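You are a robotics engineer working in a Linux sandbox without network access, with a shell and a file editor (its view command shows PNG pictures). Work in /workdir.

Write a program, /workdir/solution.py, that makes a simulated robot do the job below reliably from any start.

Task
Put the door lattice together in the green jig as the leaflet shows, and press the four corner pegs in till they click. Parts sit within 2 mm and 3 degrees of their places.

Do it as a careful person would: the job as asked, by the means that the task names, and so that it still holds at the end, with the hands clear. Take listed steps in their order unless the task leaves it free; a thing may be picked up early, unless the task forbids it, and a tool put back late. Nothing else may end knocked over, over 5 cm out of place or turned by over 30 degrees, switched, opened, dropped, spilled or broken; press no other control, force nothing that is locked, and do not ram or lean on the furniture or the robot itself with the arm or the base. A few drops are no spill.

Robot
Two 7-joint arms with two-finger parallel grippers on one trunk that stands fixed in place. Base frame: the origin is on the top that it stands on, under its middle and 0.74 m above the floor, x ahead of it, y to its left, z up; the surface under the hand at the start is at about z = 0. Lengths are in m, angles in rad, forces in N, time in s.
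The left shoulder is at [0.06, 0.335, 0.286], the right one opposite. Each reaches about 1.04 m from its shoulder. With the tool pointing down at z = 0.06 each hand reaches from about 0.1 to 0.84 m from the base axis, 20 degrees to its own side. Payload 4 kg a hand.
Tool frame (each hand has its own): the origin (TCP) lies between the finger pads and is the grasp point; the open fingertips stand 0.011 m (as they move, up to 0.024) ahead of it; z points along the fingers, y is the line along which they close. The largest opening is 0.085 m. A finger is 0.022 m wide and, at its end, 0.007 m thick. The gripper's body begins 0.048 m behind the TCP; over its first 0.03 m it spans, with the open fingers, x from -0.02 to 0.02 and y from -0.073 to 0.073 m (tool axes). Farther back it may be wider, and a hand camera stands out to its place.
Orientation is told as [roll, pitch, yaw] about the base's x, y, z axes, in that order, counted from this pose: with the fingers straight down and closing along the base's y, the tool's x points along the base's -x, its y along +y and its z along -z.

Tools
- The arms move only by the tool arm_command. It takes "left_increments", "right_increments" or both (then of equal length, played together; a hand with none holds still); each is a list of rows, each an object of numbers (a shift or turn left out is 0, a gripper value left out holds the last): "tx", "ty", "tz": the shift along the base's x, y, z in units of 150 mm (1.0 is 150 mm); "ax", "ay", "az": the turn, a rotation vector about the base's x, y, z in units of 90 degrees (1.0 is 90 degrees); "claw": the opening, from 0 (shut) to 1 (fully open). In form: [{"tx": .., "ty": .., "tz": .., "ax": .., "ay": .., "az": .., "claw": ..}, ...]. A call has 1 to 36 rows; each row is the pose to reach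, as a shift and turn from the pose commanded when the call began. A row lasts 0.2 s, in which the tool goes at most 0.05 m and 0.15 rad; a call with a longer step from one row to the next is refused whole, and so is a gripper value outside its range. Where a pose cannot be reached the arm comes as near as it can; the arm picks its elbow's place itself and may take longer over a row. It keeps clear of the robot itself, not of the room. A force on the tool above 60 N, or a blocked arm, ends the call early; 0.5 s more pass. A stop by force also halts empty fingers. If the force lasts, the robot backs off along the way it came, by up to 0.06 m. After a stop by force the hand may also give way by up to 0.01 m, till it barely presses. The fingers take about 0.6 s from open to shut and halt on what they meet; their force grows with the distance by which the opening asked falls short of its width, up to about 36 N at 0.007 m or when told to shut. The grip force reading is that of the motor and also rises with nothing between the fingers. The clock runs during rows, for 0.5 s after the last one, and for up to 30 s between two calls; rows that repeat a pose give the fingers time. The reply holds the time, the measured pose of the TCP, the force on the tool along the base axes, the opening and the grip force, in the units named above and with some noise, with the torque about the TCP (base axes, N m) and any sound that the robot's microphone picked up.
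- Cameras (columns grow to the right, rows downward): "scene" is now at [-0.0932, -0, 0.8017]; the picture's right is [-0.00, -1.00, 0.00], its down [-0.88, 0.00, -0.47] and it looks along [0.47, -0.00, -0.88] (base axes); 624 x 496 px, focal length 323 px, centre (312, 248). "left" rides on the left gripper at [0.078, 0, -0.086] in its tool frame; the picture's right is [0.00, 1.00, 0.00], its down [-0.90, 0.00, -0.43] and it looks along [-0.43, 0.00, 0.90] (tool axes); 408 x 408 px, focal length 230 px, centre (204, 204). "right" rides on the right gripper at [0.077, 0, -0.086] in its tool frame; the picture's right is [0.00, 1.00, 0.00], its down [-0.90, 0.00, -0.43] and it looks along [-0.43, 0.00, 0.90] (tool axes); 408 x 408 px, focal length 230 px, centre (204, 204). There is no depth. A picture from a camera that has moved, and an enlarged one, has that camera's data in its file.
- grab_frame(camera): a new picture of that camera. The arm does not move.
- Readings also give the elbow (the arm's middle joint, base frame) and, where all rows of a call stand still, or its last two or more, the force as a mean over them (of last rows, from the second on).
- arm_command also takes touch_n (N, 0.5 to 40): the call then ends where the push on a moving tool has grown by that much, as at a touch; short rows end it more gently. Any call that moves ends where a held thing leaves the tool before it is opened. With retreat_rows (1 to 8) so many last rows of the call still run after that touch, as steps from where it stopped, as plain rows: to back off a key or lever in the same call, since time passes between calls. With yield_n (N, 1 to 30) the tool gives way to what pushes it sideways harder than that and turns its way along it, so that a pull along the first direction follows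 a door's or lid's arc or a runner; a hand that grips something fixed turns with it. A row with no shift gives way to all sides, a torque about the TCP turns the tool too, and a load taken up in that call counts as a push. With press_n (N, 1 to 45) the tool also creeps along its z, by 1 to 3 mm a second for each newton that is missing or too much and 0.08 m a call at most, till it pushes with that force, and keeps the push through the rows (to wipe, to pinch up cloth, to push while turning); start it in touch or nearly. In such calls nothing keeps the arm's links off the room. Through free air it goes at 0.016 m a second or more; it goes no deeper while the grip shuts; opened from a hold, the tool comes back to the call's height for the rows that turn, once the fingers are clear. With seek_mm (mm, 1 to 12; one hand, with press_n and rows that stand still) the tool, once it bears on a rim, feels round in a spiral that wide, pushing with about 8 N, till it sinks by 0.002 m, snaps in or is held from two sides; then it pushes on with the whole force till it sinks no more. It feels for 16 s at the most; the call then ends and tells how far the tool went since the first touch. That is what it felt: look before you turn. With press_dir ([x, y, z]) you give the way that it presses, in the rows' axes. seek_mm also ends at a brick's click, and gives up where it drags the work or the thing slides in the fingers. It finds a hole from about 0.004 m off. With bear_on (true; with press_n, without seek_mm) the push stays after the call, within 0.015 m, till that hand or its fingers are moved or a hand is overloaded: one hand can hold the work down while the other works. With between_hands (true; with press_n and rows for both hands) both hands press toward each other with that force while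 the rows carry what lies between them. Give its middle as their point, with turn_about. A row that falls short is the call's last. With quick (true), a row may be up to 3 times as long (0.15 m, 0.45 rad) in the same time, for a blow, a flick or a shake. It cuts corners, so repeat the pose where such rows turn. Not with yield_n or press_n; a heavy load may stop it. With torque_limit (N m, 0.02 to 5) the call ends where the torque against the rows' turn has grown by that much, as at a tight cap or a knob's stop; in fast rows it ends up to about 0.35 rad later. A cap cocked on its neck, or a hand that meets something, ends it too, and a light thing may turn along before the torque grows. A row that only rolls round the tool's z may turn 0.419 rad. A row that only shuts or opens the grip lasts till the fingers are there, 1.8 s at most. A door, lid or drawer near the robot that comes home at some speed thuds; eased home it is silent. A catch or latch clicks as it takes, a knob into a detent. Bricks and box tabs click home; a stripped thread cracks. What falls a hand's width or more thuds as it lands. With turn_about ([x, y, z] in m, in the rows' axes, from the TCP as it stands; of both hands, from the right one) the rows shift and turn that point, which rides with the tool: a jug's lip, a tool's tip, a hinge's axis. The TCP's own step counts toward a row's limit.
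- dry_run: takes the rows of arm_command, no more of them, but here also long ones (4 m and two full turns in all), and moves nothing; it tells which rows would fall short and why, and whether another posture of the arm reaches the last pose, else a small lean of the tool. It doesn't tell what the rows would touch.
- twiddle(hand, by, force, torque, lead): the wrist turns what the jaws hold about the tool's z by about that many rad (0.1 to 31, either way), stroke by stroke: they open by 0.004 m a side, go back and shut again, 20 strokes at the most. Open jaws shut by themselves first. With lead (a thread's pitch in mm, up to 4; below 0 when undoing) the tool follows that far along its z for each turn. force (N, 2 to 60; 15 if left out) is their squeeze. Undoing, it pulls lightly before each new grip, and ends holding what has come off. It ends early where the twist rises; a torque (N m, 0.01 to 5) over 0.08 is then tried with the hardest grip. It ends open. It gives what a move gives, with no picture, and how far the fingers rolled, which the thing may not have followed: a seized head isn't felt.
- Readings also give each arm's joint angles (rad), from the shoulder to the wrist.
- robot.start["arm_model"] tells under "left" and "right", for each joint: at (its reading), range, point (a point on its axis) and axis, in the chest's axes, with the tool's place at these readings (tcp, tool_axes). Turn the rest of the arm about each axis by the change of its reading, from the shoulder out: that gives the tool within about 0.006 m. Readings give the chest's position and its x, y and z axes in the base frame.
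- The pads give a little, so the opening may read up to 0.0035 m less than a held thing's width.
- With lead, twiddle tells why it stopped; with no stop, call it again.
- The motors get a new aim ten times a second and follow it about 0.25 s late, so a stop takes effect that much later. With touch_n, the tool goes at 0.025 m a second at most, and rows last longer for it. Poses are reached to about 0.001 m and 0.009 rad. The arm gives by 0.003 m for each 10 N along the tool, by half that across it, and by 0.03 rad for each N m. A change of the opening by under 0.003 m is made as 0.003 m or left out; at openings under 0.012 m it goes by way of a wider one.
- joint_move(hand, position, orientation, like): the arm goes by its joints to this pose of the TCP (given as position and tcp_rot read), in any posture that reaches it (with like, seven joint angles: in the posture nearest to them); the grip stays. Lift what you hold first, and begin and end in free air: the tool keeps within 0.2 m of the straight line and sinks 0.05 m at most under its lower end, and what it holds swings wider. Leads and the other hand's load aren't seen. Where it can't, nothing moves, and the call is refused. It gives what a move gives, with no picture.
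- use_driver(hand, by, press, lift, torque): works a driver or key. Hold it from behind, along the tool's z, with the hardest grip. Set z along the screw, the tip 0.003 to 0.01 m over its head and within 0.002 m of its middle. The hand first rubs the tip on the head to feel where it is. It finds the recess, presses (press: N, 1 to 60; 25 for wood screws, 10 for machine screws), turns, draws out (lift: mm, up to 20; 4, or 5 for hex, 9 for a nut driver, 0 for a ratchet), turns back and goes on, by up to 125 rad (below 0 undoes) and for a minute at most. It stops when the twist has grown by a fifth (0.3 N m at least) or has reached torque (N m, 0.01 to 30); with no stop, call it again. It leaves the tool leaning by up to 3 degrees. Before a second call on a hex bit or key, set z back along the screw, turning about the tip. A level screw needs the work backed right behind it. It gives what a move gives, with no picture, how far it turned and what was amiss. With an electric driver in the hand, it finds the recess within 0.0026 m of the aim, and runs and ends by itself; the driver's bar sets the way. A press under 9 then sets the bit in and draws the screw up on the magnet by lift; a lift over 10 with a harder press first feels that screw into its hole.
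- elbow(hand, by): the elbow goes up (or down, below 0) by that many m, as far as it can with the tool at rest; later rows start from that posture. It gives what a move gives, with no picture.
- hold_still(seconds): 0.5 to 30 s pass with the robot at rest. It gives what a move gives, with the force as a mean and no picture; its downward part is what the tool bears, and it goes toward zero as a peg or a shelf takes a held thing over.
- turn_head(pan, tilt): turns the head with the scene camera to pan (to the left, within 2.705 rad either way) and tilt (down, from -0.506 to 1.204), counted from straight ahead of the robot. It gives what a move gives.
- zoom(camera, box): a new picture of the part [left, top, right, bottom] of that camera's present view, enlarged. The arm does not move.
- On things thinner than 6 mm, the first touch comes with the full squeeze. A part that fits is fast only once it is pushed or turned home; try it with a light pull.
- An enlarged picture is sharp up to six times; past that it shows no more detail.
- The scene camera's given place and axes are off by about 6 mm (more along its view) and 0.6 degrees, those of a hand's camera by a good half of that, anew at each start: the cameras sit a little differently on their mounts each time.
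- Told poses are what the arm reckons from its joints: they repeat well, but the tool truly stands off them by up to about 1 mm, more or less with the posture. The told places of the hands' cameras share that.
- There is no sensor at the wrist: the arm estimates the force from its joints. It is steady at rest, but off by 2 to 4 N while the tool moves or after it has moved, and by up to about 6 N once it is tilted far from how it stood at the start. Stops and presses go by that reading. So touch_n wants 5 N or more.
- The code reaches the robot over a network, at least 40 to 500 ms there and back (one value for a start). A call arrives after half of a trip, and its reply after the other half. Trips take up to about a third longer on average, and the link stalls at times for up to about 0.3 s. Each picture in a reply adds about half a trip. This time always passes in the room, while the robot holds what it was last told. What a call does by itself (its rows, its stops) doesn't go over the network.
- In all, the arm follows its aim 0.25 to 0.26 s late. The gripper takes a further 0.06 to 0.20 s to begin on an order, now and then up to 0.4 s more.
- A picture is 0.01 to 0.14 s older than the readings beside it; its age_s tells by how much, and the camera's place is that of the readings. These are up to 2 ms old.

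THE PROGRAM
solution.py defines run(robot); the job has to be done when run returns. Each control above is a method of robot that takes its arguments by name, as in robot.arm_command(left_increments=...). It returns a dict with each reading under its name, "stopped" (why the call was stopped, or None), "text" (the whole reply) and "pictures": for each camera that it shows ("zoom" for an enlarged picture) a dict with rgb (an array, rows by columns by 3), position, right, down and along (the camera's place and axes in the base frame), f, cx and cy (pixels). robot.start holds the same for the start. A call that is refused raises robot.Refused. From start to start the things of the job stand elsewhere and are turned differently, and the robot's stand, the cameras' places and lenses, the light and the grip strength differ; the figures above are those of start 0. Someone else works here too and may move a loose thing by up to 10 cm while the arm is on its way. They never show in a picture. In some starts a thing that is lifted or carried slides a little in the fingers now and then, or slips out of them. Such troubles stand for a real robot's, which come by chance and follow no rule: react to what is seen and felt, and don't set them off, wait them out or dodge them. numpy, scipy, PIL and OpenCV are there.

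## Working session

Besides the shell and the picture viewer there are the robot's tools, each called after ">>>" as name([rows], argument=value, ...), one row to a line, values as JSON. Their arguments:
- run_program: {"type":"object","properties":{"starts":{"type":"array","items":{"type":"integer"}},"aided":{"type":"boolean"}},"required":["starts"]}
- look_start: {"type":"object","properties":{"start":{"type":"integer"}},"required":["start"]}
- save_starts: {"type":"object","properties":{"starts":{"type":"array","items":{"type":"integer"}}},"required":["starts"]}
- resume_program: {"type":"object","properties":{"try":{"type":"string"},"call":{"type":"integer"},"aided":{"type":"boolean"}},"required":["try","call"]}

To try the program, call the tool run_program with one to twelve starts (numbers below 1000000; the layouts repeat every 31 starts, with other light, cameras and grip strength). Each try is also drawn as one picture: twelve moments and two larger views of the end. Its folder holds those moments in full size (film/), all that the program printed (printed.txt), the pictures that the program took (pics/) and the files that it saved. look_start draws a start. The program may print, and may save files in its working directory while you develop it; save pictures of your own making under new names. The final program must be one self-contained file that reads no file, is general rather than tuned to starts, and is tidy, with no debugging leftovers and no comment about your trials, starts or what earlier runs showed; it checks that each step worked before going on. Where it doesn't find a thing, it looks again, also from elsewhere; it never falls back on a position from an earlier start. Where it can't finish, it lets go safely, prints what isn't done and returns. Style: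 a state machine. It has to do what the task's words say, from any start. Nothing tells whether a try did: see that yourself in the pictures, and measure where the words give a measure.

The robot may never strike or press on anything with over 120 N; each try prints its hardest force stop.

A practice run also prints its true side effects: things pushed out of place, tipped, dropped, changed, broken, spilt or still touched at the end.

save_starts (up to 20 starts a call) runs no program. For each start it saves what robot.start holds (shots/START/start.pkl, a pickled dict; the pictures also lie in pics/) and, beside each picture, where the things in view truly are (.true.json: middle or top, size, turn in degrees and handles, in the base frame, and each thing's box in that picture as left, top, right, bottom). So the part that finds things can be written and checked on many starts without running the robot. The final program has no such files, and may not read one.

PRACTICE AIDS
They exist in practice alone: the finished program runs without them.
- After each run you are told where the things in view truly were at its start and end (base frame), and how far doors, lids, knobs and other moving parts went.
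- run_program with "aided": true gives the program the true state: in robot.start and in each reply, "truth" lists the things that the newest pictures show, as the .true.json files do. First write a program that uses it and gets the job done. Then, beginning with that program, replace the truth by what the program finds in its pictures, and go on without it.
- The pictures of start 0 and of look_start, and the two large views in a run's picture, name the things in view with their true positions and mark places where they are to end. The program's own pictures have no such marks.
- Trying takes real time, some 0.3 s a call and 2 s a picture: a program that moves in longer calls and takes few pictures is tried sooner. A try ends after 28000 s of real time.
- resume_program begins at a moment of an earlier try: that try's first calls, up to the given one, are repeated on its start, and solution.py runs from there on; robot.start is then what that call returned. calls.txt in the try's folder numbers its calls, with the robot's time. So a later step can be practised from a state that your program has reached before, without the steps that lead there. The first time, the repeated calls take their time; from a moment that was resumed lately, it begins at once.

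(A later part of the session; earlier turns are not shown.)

```bash
cd /workdir && ls -la . src runs && wc -l src/*.py && cat src/a_geom.py src/b_shapes.py
```

```text
.:
total 88
drwxr-xr-x  7 agent agent  4096 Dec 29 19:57 .
drwxr-xr-x 22 root  root   4096 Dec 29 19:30 ..
-rw-r--r--  1 agent agent  1778 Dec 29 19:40 base_x.py
-rw-r--r--  1 agent agent  2545 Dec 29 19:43 dev.py
-rw-r--r--  1 agent agent  1666 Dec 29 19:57 lib.py
-rw-r--r--  1 agent agent  2785 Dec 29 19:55 meas.pkl
-rw-r--r--  1 agent agent  2795 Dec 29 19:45 meas.py
-rw-r--r--  1 agent agent  5542 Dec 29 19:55 meas2.py
-rw-r--r--  1 agent agent  2537 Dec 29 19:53 meas3.py
-rw-r--r--  1 agent agent   690 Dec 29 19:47 ov.py
drwxr-xr-x  2 agent agent  4096 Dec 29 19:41 pics
drwxr-xr-x 15 agent agent  4096 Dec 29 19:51 runs
-rw-r--r--  1 agent agent   527 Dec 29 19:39 sheet.py
drwxr-xr-x 18 agent agent  4096 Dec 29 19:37 shots
-rw-r--r--  1 agent agent 14895 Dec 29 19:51 solution.py
drwxr-xr-x  2 agent agent  4096 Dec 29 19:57 src
drwxr-xr-x  3 agent agent  4096 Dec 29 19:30 start0
-rw-r--r--  1 agent agent  1098 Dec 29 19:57 t1.py

runs:
total 60
drwxr-xr-x 15 agent agent 4096 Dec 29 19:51 .
drwxr-xr-x  7 agent agent 4096 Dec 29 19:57 ..
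drwxr-xr-x  3 agent agent 4096 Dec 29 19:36 001_start0
drwxr-xr-x  4 agent agent 4096 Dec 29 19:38 003_start0
drwxr-xr-x  4 agent agent 4096 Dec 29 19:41 004_start0
drwxr-xr-x  4 agent agent 4096 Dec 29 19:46 005_start0
drwxr-xr-x  4 agent agent 4096 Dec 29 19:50 006_start1
drwxr-xr-x  4 agent agent 4096 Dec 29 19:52 007_start1
drwxr-xr-x  4 agent agent 4096 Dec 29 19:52 007_start2
drwxr-xr-x  4 agent agent 4096 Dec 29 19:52 007_start3
drwxr-xr-x  4 agent agent 4096 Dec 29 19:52 007_start4
drwxr-xr-x  4 agent agent 4096 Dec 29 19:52 007_start5
drwxr-xr-x  4 agent agent 4096 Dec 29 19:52 007_start6
drwxr-xr-x  4 agent agent 4096 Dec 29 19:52 007_start7
drwxr-xr-x  4 agent agent 4096 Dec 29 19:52 007_start8

src:
total 68
drwxr-xr-x 2 agent agent  4096 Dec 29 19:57 .
drwxr-xr-x 7 agent agent  4096 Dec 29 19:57 ..
-rw-r--r-- 1 agent agent  5469 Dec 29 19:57 a_geom.py
-rw-r--r-- 1 agent agent  5338 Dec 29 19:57 b_shapes.py
-rw-r--r-- 1 agent agent 13115 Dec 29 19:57 c_detect.py
-rw-r--r-- 1 agent agent   268 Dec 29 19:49 c_rig.py
-rw-r--r-- 1 agent agent 11935 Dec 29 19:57 c_vision.py
-rw-r--r-- 1 agent agent  7305 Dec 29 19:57 d_arm.py
-rw-r--r-- 1 agent agent  1862 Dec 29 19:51 x_collect.py
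  141 src/a_geom.py
  120 src/b_shapes.py
  258 src/c_detect.py
    8 src/c_rig.py
  243 src/c_vision.py
  161 src/d_arm.py
   26 src/x_collect.py
  957 total
import math
from dataclasses import dataclass, field
from functools import cached_property, lru_cache

import cv2
import numpy as np
from scipy import ndimage
from scipy.spatial.transform import Rotation

MM = 0.001
DEG = math.pi / 180
UP = np.array([0.0, 0.0, 1.0])


# ---------------------------------------------------------------- poses

def pose(xyz=(0, 0, 0), turn=(0, 0, 0)):
    """4 x 4 pose from a shift and a rotation vector."""
    T = np.eye(4)
    T[:3, :3] = cv2.Rodrigues(np.array(turn, float))[0]
    T[:3, 3] = xyz
    return T


def flat(x, y, z=0.0, yaw=0.0):
    return pose((x, y, z), (0, 0, yaw))


def inverse(T):
    out = np.eye(4)
    out[:3, :3] = T[:3, :3].T
    out[:3, 3] = -T[:3, :3].T @ T[:3, 3]
    return out


def carry(T, points):
    return np.asarray(points, float) @ T[:3, :3].T + T[:3, 3]


def shifted(T, by):
    out = T.copy()
    out[:3, 3] += by
    return out


def turn_of(T):
    return Rotation.from_matrix(T[:3, :3]).as_rotvec()


def heading(T):
    return math.atan2(T[1, 0], T[0, 0])


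def wrap(angle, period=2 * math.pi):
    return (angle + period / 2) % period - period / 2


def unit(v):
    return v / np.maximum(np.linalg.norm(v, axis=-1, keepdims=True), 1e-12)


# ---------------------------------------------------------------- solids

class Solid:
    """A convex solid, lofted through rings of corners that rise along z."""

    def __init__(self, rings):
        rings = np.array(rings, float)
        after = np.roll(rings, -1, axis=1)
        sides = unit(np.cross(after[:-1] - rings[:-1], rings[1:] - rings[:-1]))
        cap = np.tile(UP, (1, rings.shape[1], 1))
        self.corners = rings.reshape(-1, 3)
        self.normals = np.vstack([sides.reshape(-1, 3), -UP, UP])
        self.offsets = (self.corners @ self.normals.T).max(axis=0)
        round_it = np.stack([rings, after, np.vstack([-cap, sides]), np.vstack([sides, cap])], axis=2)
        up_it = np.stack([rings[:-1], rings[1:], sides, np.roll(sides, 1, axis=1)], axis=2)
        # An edge is its two ends and the normals of its two faces.
        self.edges = np.vstack([round_it.reshape(-1, 4, 3), up_it.reshape(-1, 4, 3)])


def box(x, y, z, top=0.0, bottom=0.0):
    """A box over these spans; top and bottom are the chamfers of those faces."""
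    (x0, x1), (y0, y1), (z0, z1) = sorted(x), sorted(y), sorted(z)
    levels = sorted({(z0, bottom), (z0 + bottom, 0), (z1 - top, 0), (z1, top)})
    return Solid([[(x0 + c, y0 + c, h), (x1 - c, y0 + c, h), (x1 - c, y1 - c, h), (x0 + c, y1 - c, h)]
                  for h, c in levels])


def circle(x, y, z, radius, count=16):
    a = np.arange(count) * 2 * math.pi / count
    return np.stack([x + radius * np.cos(a), y + radius * np.sin(a), np.full(count, z)], axis=1)


def turned(profile):
    """A round solid from (height, radius) pairs."""
    return Solid([circle(0, 0, z, r) for z, r in profile])


class Body:
    """A union of convex solids given in mm, with round holes (x, y, z, radius) in faces that look up."""

    def __init__(self, solids, holes=(), colour=None):
        self.colour = colour
        most = max(len(s.offsets) for s in solids)
        self.normals = np.array([np.resize(s.normals, (most, 3)) for s in solids])
        self.offsets = np.array([np.resize(s.offsets, most) for s in solids]) * MM
        self.edges = np.vstack([s.edges for s in solids]) * np.array([MM, MM, 1, 1])[:, None]
        self.corners = np.vstack([s.corners for s in solids]) * MM
        self.low, self.high = self.corners.min(axis=0), self.corners.max(axis=0)
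        rims = [circle(*hole, count=12) * MM for hole in holes]
        self.rims = np.array([(a, b, (a + b) / 2 - rim.mean(axis=0))
                              for rim in rims for a, b in zip(rim, np.roll(rim, -1, axis=0))]).reshape(-1, 3, 3)

    def strike(self, eye, points):
        """Where the rays from eye to the points first meet the body (1 is at the point, inf is never)."""
        rays = points - eye
        rays = np.where(rays == 0, 1e-12, rays)
        a, b = (self.low - eye) / rays, (self.high - eye) / rays
        near = np.minimum(a, b).max(axis=1) <= np.maximum(a, b).min(axis=1)
        out = np.full(len(points), np.inf)
        if near.any():
            slope = (rays[near] @ self.normals.reshape(-1, 3).T).reshape(-1, *self.offsets.shape)
            slope[slope == 0] = 1e-12
            t = (self.offsets - self.normals @ eye) / slope
            enter = np.where(slope < 0, t, -np.inf).max(axis=2)
            leave = np.where(slope > 0, t, np.inf).min(axis=2)
            out[near] = np.where((enter <= leave) & (leave > 0), enter, np.inf).min(axis=1)
        return out

    def distance(self, points):
        """A lower bound of the points' distance from the body, below 0 inside it."""
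        side = (points @ self.normals.reshape(-1, 3).T).reshape(-1, *self.offsets.shape) - self.offsets
        return side.max(axis=2).min(axis=1)

    def contour(self, eye):
        """The edges at which a solid turns away from the eye: ends, outward directions, and which are rims."""
        a, b, n1, n2 = self.edges.transpose(1, 0, 2)
        keep = (((eye - a) * n1).sum(axis=1) > 0) != (((eye - a) * n2).sum(axis=1) > 0)
        rims = self.rims[unit(eye - self.rims[:, 0])[:, 2] > 0.5]
        return (np.vstack([a[keep], rims[:, 0]]), np.vstack([b[keep], rims[:, 1]]),
                np.vstack([(n1 + n2)[keep], -rims[:, 2]]), np.arange(keep.sum() + len(rims)) >= keep.sum())


# ---------------------------------------------------------------- the things of the job

WIDE, THIN, HEIGHT = 19.8, 11.8, 18.0
PLATE_TOP = 12.0
WIDE_NOTCH, THIN_NOTCH = 20.7, 12.7
PEG_RADIUS, PEG_HEAD, PEG_SHAFT = 7.0, 11.0, 16.0


def notched_bar(length, width, above, below, holes, colour):
    """A bar along x about its middle; above and below list its half-lap notches as (place, width)."""
    solids = []
    for notches, z, chamfer in ((above, (0, HEIGHT / 2), dict(top=1)), (below, (-HEIGHT / 2, 0), dict(bottom=1))):
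        ends = [-length / 2, *(at + side * size / 2 for at, size in sorted(notches) for side in (-1, 1)), length / 2]
        solids += [box(x, (-width / 2, width / 2), z, **chamfer) for x in zip(ends[::2], ends[1::2])]
    return Body(solids, holes, colour)


def cradles():
    solids, z = [], (PLATE_TOP, PLATE_TOP + 8)
    for end in (-1, 1):
        for y, half in ((-88, 10.4), (0, 6.4), (88, 10.4)):
            solids.append(box((end * 140.6, end * 152.3), (y - half - 8, y + half + 8), z, top=2.2))
            solids += [box((end * 130.6, end * 140.6), (y + s * half, y + s * (half + 8)), z, top=2.2) for s in (-1, 1)]
    return Body(solids, colour="pale")


LONG_NOTCHES = [(s * x, size) for s in (-1, 1) for x, size in ((24, THIN_NOTCH), (72, THIN_NOTCH), (118, WIDE_NOTCH))]
SHORT_ABOVE = [(-44, THIN_NOTCH), (44, THIN_NOTCH)]
SHORT_BELOW = [(-88, WIDE_NOTCH), (0, THIN_NOTCH), (88, WIDE_NOTCH)]

# A peg's origin is under its head, and its z runs from the tip to the head.
SHAPES = {
    "rail": notched_bar(280, WIDE, LONG_NOTCHES, [], [(x, 0, 0, 3.3) for x in (-118, 118)], "red"),
    "dark": notched_bar(280, THIN, LONG_NOTCHES, [], [], "dark"),
    "stile": notched_bar(220, WIDE, SHORT_ABOVE, SHORT_BELOW, [(x, 0, HEIGHT / 2, 3.3) for x in (-88, 88)], "red"),
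    "pale": notched_bar(220, THIN, SHORT_ABOVE, SHORT_BELOW, [], "pale"),
    "peg": Body([turned([(0, 7.1), (PEG_HEAD - 1.5, 7.1), (PEG_HEAD, 5.6)]),
                 turned([(-PEG_SHAFT, 1.7), (3 - PEG_SHAFT, 3.05), (0, 3.05)])], colour="pale"),
    "block": Body([box((-76, 76), (-22, 22), (-11, 11))], [(x, 0, 11, 3.8) for x in (-57, -19, 19, 57)], "brown"),
    "plate": Body([box((-158, 158), (-122, 122), (0, PLATE_TOP), top=0.6)], colour="green"),
    "cradles": cradles(),
    "leaflet": Body([Solid([[(x + lean, y, z) for x, y in ((-4, -215), (200 - lean, -215), (200 - lean, 215), (-4, 215))]
                            for z, lean in ((0, 0), (255, 165))])]),
    "post": Body([turned([(0, 50), (330, 50)])]),
    "trunk": Body([box((-60, 65), (-45, 45), (0, 800))]),
}
BARS = ("rail", "dark", "stile", "pale")


@dataclass(eq=False)
class Thing:
    """Something with a shape and a pose."""
    kind: str
    pose: np.ndarray
    quality: float = 1.0

    @property
    def body(self):
        return SHAPES[self.kind]

    @property
    def middle(self):
        return self.pose[:3, 3]


def lattice_places():
    """The leaflet's steps: each part's kind and pose in the jig, whose x runs along the rails."""
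    level = (PLATE_TOP + HEIGHT / 2) * MM

    def along(y, roll=0.0):
        return pose((0, y * MM, level), (roll, 0, 0))

    def across(x):
        return flat(x * MM, 0, level, math.pi / 2)

    return [[Thing("rail", along(y)) for y in (-88, 88)],
            [Thing("dark", along(0))],
            [Thing("stile", across(x)) for x in (118, -118)],
            [Thing("pale", across(x)) for x in (72, 24, -24, -72)],
            [Thing("dark", along(y, math.pi)) for y in (-44, 44)],
            [Thing("peg", flat(x * MM, y * MM, (PLATE_TOP + HEIGHT) * MM)) for x in (118, -118) for y in (-88, 88)]]


def tip_reach(gap):
    """How far the fingertips stand ahead of the TCP at an opening."""
    return math.sqrt(0.05715 ** 2 - (gap / 2 - 0.005) ** 2) - 0.0325


def gripper_boxes(gap):
    """Spans in mm, in the tool frame, that enclose the fingers, their links and the palm."""
    half, tip = gap / 2 / MM, tip_reach(gap) / MM
    spans = [((-22, 22), (-45, 45), (-80, -48)), ((-38, 38), (-45, 45), (-150, -80))]
    for s in (-1, 1):
        spans += [((-11, 11), (s * half, s * (half + 7.5)), (tip - 38, tip)),
                  ((-8, 8), (s * half, s * (half + 13)), (tip - 38, tip - 11)),
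                  ((-15, 15), (s * half, s * (half + 28)), (tip - 50, tip - 30)),
                  ((-20, 20), (s * max(half - 20, 0), s * max(half + 31, 62)), (-80, tip - 48))]
    return spans


@lru_cache(maxsize=None)
def gripper_body(gap_mm):
    """The gripper as it hides things from its camera, with a margin."""
    return Body([box(*[(min(span) - 1.5, max(span) + 1.5) for span in spans]) for spans in gripper_boxes(gap_mm * MM)])


@lru_cache(maxsize=None)
def gripper_points(gap_mm):
    """Points on the gripper, its camera and the wrist, closest together at the fingertips."""
    points = []
    for spans in gripper_boxes(gap_mm * MM) + [((55, 100), (-48, 48), (-115, -70)), ((-48, 48), (-48, 48), (-350, -150))]:
        step = 4 if max(spans[2]) > -10 else 20
        axes = [np.linspace(*span, int(abs(span[1] - span[0]) / step) + 2) for span in spans]
        grid = np.stack(np.meshgrid(*axes, indexing="ij"), axis=-1)
        outer = np.ones(grid.shape[:3], bool)
        outer[1:-1, 1:-1, 1:-1] = False
        points.append(grid[outer])
    return np.vstack(points) * MM
```

```bash
cd /workdir && cat src/c_vision.py
```

```text
# ---------------------------------------------------------------- pictures

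def ramp(value, zero, one):
    return np.clip((value - zero) / (one - zero), 0, 1)


def tones(rgb, table_colour):
    """Redness, yellowness and brightness of colours, as logarithms counted from the table's colour."""
    r, g, b = np.moveaxis(np.log(np.maximum(rgb, 0) + 4) - np.log(table_colour + 4), -1, 0)
    yellow = (r + g) / 2 - b
    return r - g - 0.38 * yellow, yellow, (r + g + b) / 3


def likeness(colour, red, yellow):
    """From 0 to 1: how well a hue suits a material."""
    if colour == "green":
        return ramp(red, -0.07, -0.14)
    if colour == "pale":
        return ramp(yellow, 0.02, 0.08) * ramp(red, 0.09, 0.04) * ramp(red, -0.12, -0.06)
    if colour == "brown":
        return ramp(yellow, 0.06, 0.14) * ramp(red, 0.13, 0.09)
    return ramp(red, 0.05, 0.11) * ramp(yellow, -0.17, -0.1)


@dataclass
class Camera:
    """What has been learnt about one camera."""
    correction: np.ndarray = field(default_factory=lambda: np.eye(4))
    table_colour: np.ndarray = field(default_factory=lambda: np.array([80.0, 74.0, 62.0]))


class View:
    """One picture. blockers are the robot's own (body, pose) pairs that may hide things in it."""

    def __init__(self, picture, camera, blockers=()):
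        self.camera, self.blockers = camera, list(blockers)
        self.f, self.centre = picture["f"], np.array([picture["cx"], picture["cy"]])
        self.rgb = cv2.GaussianBlur(picture["rgb"].astype(np.float32), (0, 0), 0.7)
        self.size = np.array(self.rgb.shape[1::-1])
        self.told = pose(picture["position"])
        u, _, v = np.linalg.svd(np.stack([picture["right"], picture["down"], picture["along"]], axis=1))
        self.told[:3, :3] = u @ v

    @property
    def eye(self):
        return self.told @ self.camera.correction

    def pixels(self, in_camera):
        return self.centre + self.f * in_camera[..., :2] / np.maximum(in_camera[..., 2:], 1e-3)

    def project(self, points):
        return self.pixels(carry(inverse(self.eye), points))

    def shows(self, uv, margin=3):
        return ((uv > margin) & (uv < self.size - margin)).all(axis=-1)

    def on_level(self, uv, z):
        """Where the rays through these pixels meet a height."""
        eye = self.eye
        rays = np.concatenate([(uv - self.centre) / self.f, np.ones_like(uv[..., :1])], axis=-1) @ eye[:3, :3].T
        return eye[:3, 3] + rays * (z - eye[2, 3]) / np.minimum(rays[..., 2:], -1e-3)

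    def sample(self, image, uv):
        uv = (uv - 0.5).astype(np.float32)
        return cv2.remap(image, uv[..., 0], uv[..., 1], cv2.INTER_LINEAR, borderMode=cv2.BORDER_REPLICATE)

    def hidden(self, points, things=()):
        """Which points lie behind the robot or behind one of the things."""
        out, eye = np.zeros(len(points), bool), self.eye[:3, 3]
        limit = 1 - 1.5 * MM / np.linalg.norm(points - eye, axis=1)
        for body, at in self.blockers + [(thing.body, thing.pose) for thing in things]:
            into = inverse(at)
            out |= body.strike(carry(into, eye), carry(into, points)) < limit
        return out

    def grid(self, step):
        return np.stack(np.meshgrid(*(np.arange(step / 2, n, step) for n in self.size)), axis=-1)

    @cached_property
    def tones(self):
        """Redness, yellowness, and brightness against the table round about."""
        red, yellow, light = tones(cv2.GaussianBlur(self.rgb, (0, 0), 0.8), self.camera.table_colour)
        table = ((np.abs(red) < 0.04) & (np.abs(yellow) < 0.05)).astype(np.float32)
        small = tuple(int(n) for n in self.size // 8)
        weight, total = (cv2.GaussianBlur(cv2.resize(a.astype(np.float32), small, interpolation=cv2.INTER_AREA), (0, 0), 6)
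                         for a in (table, table * light))
        around = cv2.resize(total / (weight + 0.01), tuple(int(n) for n in self.size))
        return np.dstack([red, yellow, light - around]).astype(np.float32)

    def evidence(self, colour):
        """A picture of how much each pixel looks like a material."""
        red, yellow, light = np.moveaxis(self.tones, -1, 0)
        out = likeness(colour, red, yellow)
        if colour == "pale":
            out = out * ramp(yellow / 0.12 + light / 0.35, 0.6, 1.2)
        return out.astype(np.float32)


# ---------------------------------------------------------------- fitting shapes to outlines

CONTRAST = np.array([[1 / 3, 1 / 3, 1 / 3], [2, -2, 0], [1, 1, -2]], np.float32)


class Outline:
    """Points on a body's visible outline in a view, and how like its edge the picture is across each of them."""

    def __init__(self, view, body, in_camera, others, reach):
        self.view = view
        eye = inverse(in_camera)[:3, 3]
        a, b, outward, rim = body.contour(eye)
        length, distance = np.linalg.norm(b - a, axis=1), np.linalg.norm((a + b) / 2 - eye, axis=1)
        pitch = np.where(length > 0.1, 9.0, 4.0) * distance / view.f
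        counts = np.minimum(np.round(length / pitch + 0.15), 80).astype(int)
        edge = np.repeat(np.arange(len(a)), counts)
        share = (np.arange(len(edge)) - np.repeat(np.cumsum(counts) - counts, counts) + 0.5) / counts[edge]
        points = a[edge] + share[:, None] * (b - a)[edge]
        normals = unit(np.cross(a - eye, b - eye))
        normals = (normals * np.sign((normals * outward).sum(axis=1))[:, None])[edge]
        keep = view.shows(view.pixels(carry(in_camera, points)), 4)
        points, normals, rim = points[keep], normals[keep], rim[edge][keep]

        pixel = np.linalg.norm(points - eye, axis=1)[:, None] / view.f
        close, clear = body.strike(eye, points + 2e-5 * normals), body.strike(eye, points + 2 * pixel * normals)
        keep = np.where(rim, close > 0.995, np.isinf(close) & np.isinf(clear))
        keep &= ~view.hidden(carry(view.eye @ in_camera, points), others)
        self.points, self.rim = points[keep], rim[keep]
        self.uv = view.pixels(carry(in_camera, self.points))
        self.normals = unit((normals[keep] @ in_camera[:3, :3].T)[:, :2])
        self.pixel = pixel[keep, 0]
        if len(self.points):
            self.scan(body.colour, max(2.0, reach / np.median(self.pixel)))

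    def scan(self, colour, reach):
        steps = int(2 * min(reach, 60))
        offsets = np.arange(-steps - 5, steps + 6) / 2
        along = self.normals[:, ::-1] * [1, -1]
        line = self.uv[:, None] + offsets[None, :, None] * self.normals[:, None]
        rgb = sum(self.view.sample(self.view.rgb, line + k * along[:, None]) for k in (-1.5, 0, 1.5)) / 3
        slope = np.linalg.norm((rgb[:, 7:-3] - rgb[:, 3:-7]) @ CONTRAST.T, axis=2)
        red, yellow, light = tones(rgb, self.view.camera.table_colour)
        like = likeness(colour, red, yellow)
        inside, outside = like[:, :-10], like[:, 10:]
        gate = np.where(self.rim[:, None], ramp(light[:, :-10] - light[:, 10:], 0.05, 0.25), 1 - 0.7 * outside)
        self.offsets, self.slope = offsets[5:-5], slope
        self.response = inside * gate * slope / (slope + 0.12 * rgb[:, 5:-5].mean(axis=2) + 2)

    def misfit(self, in_camera):
        """How many pixels each point has moved outward, with the body at another pose."""
        return ((self.view.pixels(carry(in_camera, self.points)) - self.uv) * self.normals).sum(axis=1)

    def edges(self, expected, spread):
        """For each point the offset of the best edge near the expected offset, and its strength."""
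        low, mid, high = self.slope[:, :-2], self.slope[:, 1:-1], self.slope[:, 2:]
        peaks = np.where((mid >= low) & (mid > high), self.response[:, 1:-1], 0)
        nearness = np.exp(-0.5 * ((self.offsets[1:-1] - expected[:, None]) / spread[:, None]) ** 2)
        at = np.arange(len(peaks)), (peaks * nearness).argmax(axis=1)
        fine = 0.25 * (low[at] - high[at]) / np.minimum(low[at] - 2 * mid[at] + high[at], -1e-6)
        return self.offsets[1:-1][at[1]] + np.clip(fine, -0.5, 0.5), peaks[at]


@dataclass
class Sight:
    """A body in a view; place gives its pose in the camera's frame from the unknowns of a fit."""
    view: View
    body: Body
    place: object
    others: list = field(default_factory=list)


@dataclass
class Fit:
    """A fit's unknowns, their uncertainty, the share of outline points that lie on edges, and their number."""
    values: np.ndarray
    doubt: np.ndarray
    support: float
    count: int


def fit(sights, spread, reaches, search=None):
    """Find the unknowns (0 give or take spread) that lay the bodies' outlines on the pictures' edges.

    Each round looks as far for edges as its reach. With search, the unknowns are first tried over that range.
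    """
    spread = np.array(spread, float)
    values, nudges = np.zeros(len(spread)), np.diag(spread * 0.01)
    for turn, reach in enumerate(reaches):
        outlines, slopes = [], []
        for sight in sights:
            outline = Outline(sight.view, sight.body, sight.place(values), sight.others, reach)
            if len(outline.points):
                outlines.append(outline)
                slopes.append(np.stack([outline.misfit(sight.place(values + n)) for n in nudges], axis=1) / 0.01)
        if sum(len(o.points) for o in outlines) < 8:
            return Fit(values, spread, 0.0, 0)
        step, window = np.zeros(len(spread)), reach
        if turn == 0 and search is not None:
            step, window = best_trial(outlines, slopes, np.array(search) / spread, reach / 6), reach / 6
        found = [o.edges(J @ step, np.maximum(window / o.pixel, 1.0)) for o, J in zip(outlines, slopes)]
        offsets, strength = (np.concatenate(a) for a in zip(*found))
        J, pixel = np.vstack(slopes), np.concatenate([o.pixel for o in outlines])
        trust = ramp(strength, 0.1, 0.5)
        for scale in np.geomspace(1, 0.2, 8):
            error = J @ step - offsets
            weight = trust / (1 + (error / np.maximum(scale * window / pixel, 0.6)) ** 2) ** 2
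            normal = J.T @ (J * weight[:, None]) + np.eye(len(spread))
            step = np.linalg.solve(normal, J.T @ (weight * offsets) - values / spread)
        values = values + step * spread
    on_edge = (np.abs(J @ step - offsets) < np.maximum(0.7 * MM / pixel, 1.2)) & (strength > 0.12)
    return Fit(values, np.sqrt(np.diag(np.linalg.inv(normal))) * spread, on_edge.mean(), len(on_edge))


def best_trial(outlines, slopes, limits, blur):
    """The best of many evenly scattered values of the unknowns."""
    roots = np.sqrt([2, 3, 5, 7, 11, 13, 17, 19, 23, 29])[:len(limits)]
    trials = (2 * ((np.arange(2500)[:, None] * roots + 0.5) % 1) - 1) * limits
    score = 0
    for outline, J in zip(outlines, slopes):
        width = 2 * int(blur / np.median(outline.pixel)) + 1
        response = ndimage.gaussian_filter1d(ndimage.maximum_filter1d(outline.response, width, axis=1), width / 2, axis=1)
        response = np.pad(response, ((0, 0), (1, 1)))
        rows = np.arange(0, len(J), 1 + len(J) // 300)
        columns = np.clip(np.round(2 * (trials @ J[rows].T - outline.offsets[0])) + 1, 0, response.shape[1] - 1)
        score = score + response[rows, columns.astype(int)].mean(axis=1) * len(J)
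    return trials[np.argmax(score)]


def moved(T, values):
    """A pose shifted by the first three values and turned by the last three, in the base's axes."""
    out = pose(turn=values[3:]) @ T
    out[:3, 3] = T[:3, 3] + values[:3]
    return out


def refine(thing, views, others, spread, reaches, search=None):
    """The thing at the pose that suits the views best, and the fit; spread and search are as for moved."""
    def placer(view):
        into = inverse(view.eye)
        return lambda values: into @ moved(thing.pose, values)

    result = fit([Sight(view, thing.body, placer(view), others) for view in views], spread, reaches, search)
    return Thing(thing.kind, moved(thing.pose, result.values), result.support), result
```

```bash
cd /workdir && cat src/c_detect.py
```

```text
# ---------------------------------------------------------------- finding things

AREA_LOW, AREA_HIGH, CELL = np.array([-0.06, -0.70]), np.array([0.70, 0.70]), 1.5 * MM
FIXED = 1e-6


def jig_things(at):
    return [Thing("plate", at), Thing("cradles", at)]


def learn_table_colour(views):
    """Take a camera's colour balance from the commonest colour on the table."""
    colours = []
    for view in views:
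        uv = view.grid(6)
        spots = view.on_level(uv, 0).reshape(-1, 3)
        keep = (spots[:, 0] > 0.1) & (spots[:, 0] < 0.55) & (np.abs(spots[:, 1]) < 0.6) & ~view.hidden(spots)
        colours.append(view.sample(cv2.blur(view.rgb, (3, 3)), uv).reshape(-1, 3)[keep])
    colours, guess = np.vstack(colours), Camera().table_colour
    for width in (0.12, 0.08, 0.05, 0.05):
        red, yellow, _ = tones(colours, guess)
        near = (np.abs(red) < 0.7 * width) & (np.abs(yellow) < width)
        if near.sum() > 50:
            guess = np.median(colours[near], axis=0)
    views[0].camera.table_colour = guess


class Plan:
    """The table from above, put together from views: for each cell the view that sees it best."""

    def __init__(self, views, level, known):
        self.views = views
        edge = np.vstack([v.on_level(v.size * np.array([[0, 0], [0, 1], [1, 0], [1, 1.0]]), level) for v in views])
        low, high = np.maximum(edge.min(axis=0)[:2], AREA_LOW), np.minimum(edge.max(axis=0)[:2], AREA_HIGH)
        x, y = np.meshgrid(*(np.arange(a, max(b, a + 2 * CELL), CELL) for a, b in zip(low, high)), indexing="ij")
        self.low, self.points = low, np.dstack([x, y, np.full_like(x, level)])
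        self.source, sharpest = np.full(x.shape, -1), np.zeros(x.shape)
        for index, view in enumerate(views):
            seen = view.shows(view.project(self.points), 1)
            coarse = self.points[::2, ::2]
            free = seen[::2, ::2].copy()
            free[free] = ~view.hidden(coarse[free], known)
            seen &= np.repeat(np.repeat(free, 2, axis=0), 2, axis=1)[:x.shape[0], :x.shape[1]]
            sharpness = seen * view.f / np.linalg.norm(self.points - view.eye[:3, 3], axis=2) ** 2
            self.source[sharpness > sharpest] = index
            sharpest = np.maximum(sharpness, sharpest)

    def paint(self, image_of):
        out = np.zeros(self.source.shape, np.float32)
        for index, view in enumerate(self.views):
            mine = self.source == index
            out[mine] = view.sample(image_of(view), view.project(self.points))[mine]
        return out

    def votes(self, colour):
        """1 where a material is seen, -1 where another is, 0 where nothing can be seen."""
        return (2 * self.paint(lambda view: view.evidence(colour)) - 1) * (self.source >= 0)

    def read(self, image, spots):
        return ndimage.map_coordinates(image, np.moveaxis((spots[..., :2] - self.low) / CELL, -1, 0), order=1)

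    def covered(self, thing, margin=2):
        """The cells in which a thing is seen."""
        out, into = np.zeros(self.source.shape, bool), inverse(thing.pose)
        near = np.linalg.norm(self.points - thing.middle, axis=2) < np.linalg.norm(thing.body.high) + 0.04
        for index, view in enumerate(self.views):
            mine = near & (self.source == index)
            out[mine] = np.isfinite(thing.body.strike(carry(into, view.eye[:3, 3]), carry(into, self.points[mine])))
        return ndimage.binary_dilation(out, iterations=margin)

    def views_of(self, spots):
        cells = np.clip(np.round((spots[:, :2] - self.low) / CELL).astype(int), 0, np.array(self.source.shape) - 1)
        return [self.views[i] for i in np.unique(self.source[cells[:, 0], cells[:, 1]]) if i >= 0]


def blobs(mask, least_area):
    labels, count = ndimage.label(mask)
    sizes = np.bincount(labels.ravel(), minlength=count + 1)
    return [labels == k for k in np.argsort(-sizes) if k and sizes[k] * CELL ** 2 >= least_area]


def oblong(points):
    """Middle, yaw of the long side, and the two side lengths of the least rectangle round the points."""
    middle, sides, angle = cv2.minAreaRect((points[:, :2] / MM).astype(np.float32))
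    return np.array(middle) * MM, angle * DEG + (math.pi / 2) * (sides[1] > sides[0]), max(sides) * MM, min(sides) * MM


def find_jig(views):
    """The jig's pose, with its x toward the robot's left, or None."""
    plan = Plan(views, PLATE_TOP * MM, [])
    for blob in blobs(ndimage.binary_opening(plan.votes("green") > 0, iterations=3), 0.02):
        middle, yaw, length, width = oblong(plan.points[blob])
        if abs(length - 0.316) < 0.03 and abs(width - 0.244) < 0.03:
            return flat(*middle, 0, math.pi / 2 + wrap(yaw - math.pi / 2, math.pi))
    return None


def find_leaflet(views, jig):
    """The leaflet, placed by its lower edge, or None."""
    plan = Plan(views, 0.0, jig_things(jig))
    white = (plan.paint(lambda v: v.tones[..., 2]) > 0.3) & (plan.paint(lambda v: v.tones[..., 1]) < -0.03)
    for blob in blobs(ndimage.binary_closing(white, iterations=2) & (plan.points[..., 0] > jig[0, 3]), 0.008):
        columns = np.flatnonzero(blob.any(axis=0))
        front = plan.points[blob.argmax(axis=0)[columns], columns]
        inner = front[len(front) // 4:-len(front) // 4]
        slope, offset = np.polyfit(inner[:, 1], inner[:, 0], 1)
        edge = front[np.abs(front[:, 0] - slope * front[:, 1] - offset) < 0.008]
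        if len(edge) and np.ptp(edge[:, 1]) > 0.3:
            y = (edge[:, 1].min() + edge[:, 1].max()) / 2
            return Thing("leaflet", flat(slope * y + offset, y, 0, -math.atan(slope)))
    return None


def resting(kind, x, y, yaw, turn=(0, 0, 0), floor=0.0):
    """A thing that is turned like this and lies on a level floor."""
    T = flat(x, y, 0, yaw) @ pose(turn=turn)
    return Thing(kind, shifted(T, UP * (floor - carry(T, SHAPES[kind].corners)[:, 2].min())))


def settle_flat(thing, views, others, shift, turn):
    """Fit a thing that lies flat, looking as far as the given shift and turn."""
    spread = [shift, shift, FIXED, FIXED, FIXED, turn]
    return refine(thing, views, others, spread, (1.5 * shift, 2 * MM, MM), np.multiply(spread, [1, 1, 0, 0, 0, 1]))


def unexplained(candidates, views, others):
    """For each candidate, the share of the colours' variance round them that its faces do not account for."""
    left, total = np.zeros(len(candidates)), 1e-9
    for view in views:
        mask = np.zeros(view.size[::-1], np.uint8)
        for thing in candidates:
            corners = np.clip(view.project(carry(thing.pose, thing.body.corners)), -5000, 5000)
            cv2.fillConvexPoly(mask, cv2.convexHull(corners.astype(np.int32)), 1)
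        rows, columns = np.nonzero(cv2.dilate(mask, np.ones((5, 5), np.uint8)))
        pick = slice(None, None, 1 + len(rows) // 6000)
        rows, columns = rows[pick], columns[pick]
        spots = view.on_level(np.stack([columns, rows], axis=1) + 0.5, candidates[0].middle[2])
        free = ~view.hidden(spots, others)
        if free.sum() < 20:
            continue
        spots, eye = spots[free], view.eye[:3, 3]
        colours = view.tones[rows[free], columns[free]] * [3, 2, 1]
        total += colours.var(axis=0).sum() * len(colours)
        for index, thing in enumerate(candidates):
            into = inverse(thing.pose)
            hit = thing.body.strike(carry(into, eye), carry(into, spots))
            z = eye[2] + np.minimum(hit, 9) * (spots[:, 2] - eye[2])
            face = np.isfinite(hit) * (1 + (z > carry(thing.pose, thing.body.corners)[:, 2].max() - 0.8 * MM))
            left[index] += sum(colours[face == k].var(axis=0).sum() * (face == k).sum() for k in np.unique(face))
    return left / total


def best_line(points):
    """A point on the narrow strip that holds most of the points, and the strip's yaw."""
    best = (-1, None, None)
    for yaw in np.arange(0, 180, 1.5) * DEG:
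        across = points[:, :2] @ [-math.sin(yaw), math.cos(yaw)]
        counts = ndimage.gaussian_filter1d(np.bincount(((across - across.min()) / MM).astype(int)).astype(float), 5,
                                           mode="constant")
        if counts.max() > best[0]:
            best = (counts.max(), np.abs(across - across.min() - (counts.argmax() + 0.5) * MM) < 0.009, yaw)
    return points[best[1]].mean(axis=0), best[2]


def find_bars(plan, colour, others):
    """The bars of one family of colours that lie flat on the table."""
    votes, found = plan.votes(colour), []
    kinds = ["pale"] if colour == "pale" else ["rail", "stile", "dark"]
    untried = ndimage.binary_opening(ndimage.binary_closing(votes > 0, iterations=2), iterations=2)
    for _ in range(16):
        patches = blobs(untried, 600 * MM ** 2)
        if not patches:
            break
        centre, yaw = best_line(plan.points[patches[0]])
        along, across = flat(0, 0, 0, yaw)[:3, :2].T
        steps = np.arange(-0.36, 0.36, 2 * MM)
        line = centre + steps[:, None] * along
        profile = np.mean([plan.read(votes, line + k * MM * across) for k in (-3, 0, 3)], axis=0)
        guesses = []
        for kind in kinds:
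            half = SHAPES[kind].high[0]
            score = np.convolve(profile, np.ones(int(half / MM)), "same") * 2 * MM - 9 * (np.abs(steps) > half)
            middle = line[int(np.median(np.flatnonzero(score > score.max() - 3 * MM)))]
            guesses += [(score.max(), resting(kind, *middle[:2], yaw, (roll * DEG, 0, 0))) for roll in (0, 180, 90, -90)]
        top = max(score for score, _ in guesses)
        strip = patches[0] & (np.abs((plan.points - centre) @ across) < 0.012)
        views = plan.views_of(plan.points[strip])
        fits = [settle_flat(thing, views, others + found, 7 * MM, 2.5 * DEG)[0]
                for score, thing in guesses if score > max(0.05, top - 0.04)]
        fits = [thing for thing in fits if thing.quality > 0.55]
        if fits:
            marks = unexplained(fits, views, others + found) - 0.3 * np.array([thing.quality for thing in fits])
            found.append(fits[int(np.argmin(marks))])
            strip = plan.covered(found[-1])
            votes[strip] = 0
        untried &= ~strip
    return found


def find_block(plan, others):
    brown = (plan.votes("brown") > 0) & (plan.paint(lambda v: v.tones[..., 2]) < 0.2)
    for blob in blobs(ndimage.binary_opening(brown, iterations=8), 0.003):
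        middle, yaw, _, _ = oblong(plan.points[blob])
        block, _ = settle_flat(resting("block", *middle, yaw), plan.views_of(plan.points[blob]), others, 0.01, 4 * DEG)
        if block.quality > 0.5:
            return [block]
    return []


def find_pegs(plan, others, floor=0.0):
    """The pegs that lie on their sides or stand on their heads."""
    mask, found = plan.votes("pale") > 0, []
    for thing in others:
        if thing.body.colour in ("pale", "brown"):
            mask &= ~plan.covered(thing, 1)
    for blob in blobs(ndimage.binary_opening(ndimage.binary_closing(mask)), 70 * MM ** 2)[:14]:
        depth = ndimage.distance_transform_edt(blob)
        if depth.max() * CELL < 3.5 * MM or blob.sum() * CELL ** 2 > 900 * MM ** 2:
            continue
        head, views = plan.points[depth > 0.8 * depth.max()].mean(axis=0), plan.views_of(plan.points[blob])
        guesses = [resting("peg", *(head[:2] - 5 * MM * flat(0, 0, 0, yaw)[:2, 0]), yaw, (0, math.pi / 2, 0), floor)
                   for yaw in np.arange(8) * 45 * DEG] + [resting("peg", *head[:2], 0, (math.pi, 0, 0), floor)]
        fits = [settle_flat(thing, views, others + found, 4 * MM, 25 * DEG)[0] for thing in guesses]
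        marks = unexplained(fits, views, others + found) - 0.5 * np.array([thing.quality for thing in fits])
        if fits[int(np.argmin(marks))].quality > 0.6:
            found.append(fits[int(np.argmin(marks))])
    return found


def find_loose(views, known):
    """Everything loose that the views show on the table."""
    plan = Plan(views, HEIGHT / 2 * MM, known)
    found = find_block(plan, known)
    for colour in ("red", "pale"):
        found += find_bars(Plan(views, HEIGHT / 2 * MM, known + found), colour, known + found)
    return found + find_pegs(plan, known + found)


def calibrate(views, jig, others=(), hold_jig=False):
    """Correct the mounting of the views' camera from the jig. Returns the jig's pose and the fit."""
    camera = views[0].camera
    before = camera.correction
    spread = [5 * MM] * 3 + [0.01] * 3 + ([FIXED] * 4 if hold_jig else [0.02, 0.02, 0.5 * MM, 0.05])

    def jig_at(values):
        return moved(jig, [*values[6:9], 0, 0, values[9]])

    def placer(view):
        return lambda values: inverse(view.told @ before @ pose(values[:3], values[3:6])) @ jig_at(values)

    plate, posts = jig_things(jig)
    sights = [Sight(view, plate.body, placer(view), [posts, *others]) for view in views]
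    sights += [Sight(view, posts.body, placer(view), list(others)) for view in views]
    result = fit(sights, spread, np.array([20, 12, 6, 3, 1.5, 1]) * MM)
    camera.correction = before @ pose(result.values[:3], result.values[3:6])
    return jig_at(result.values), result
```

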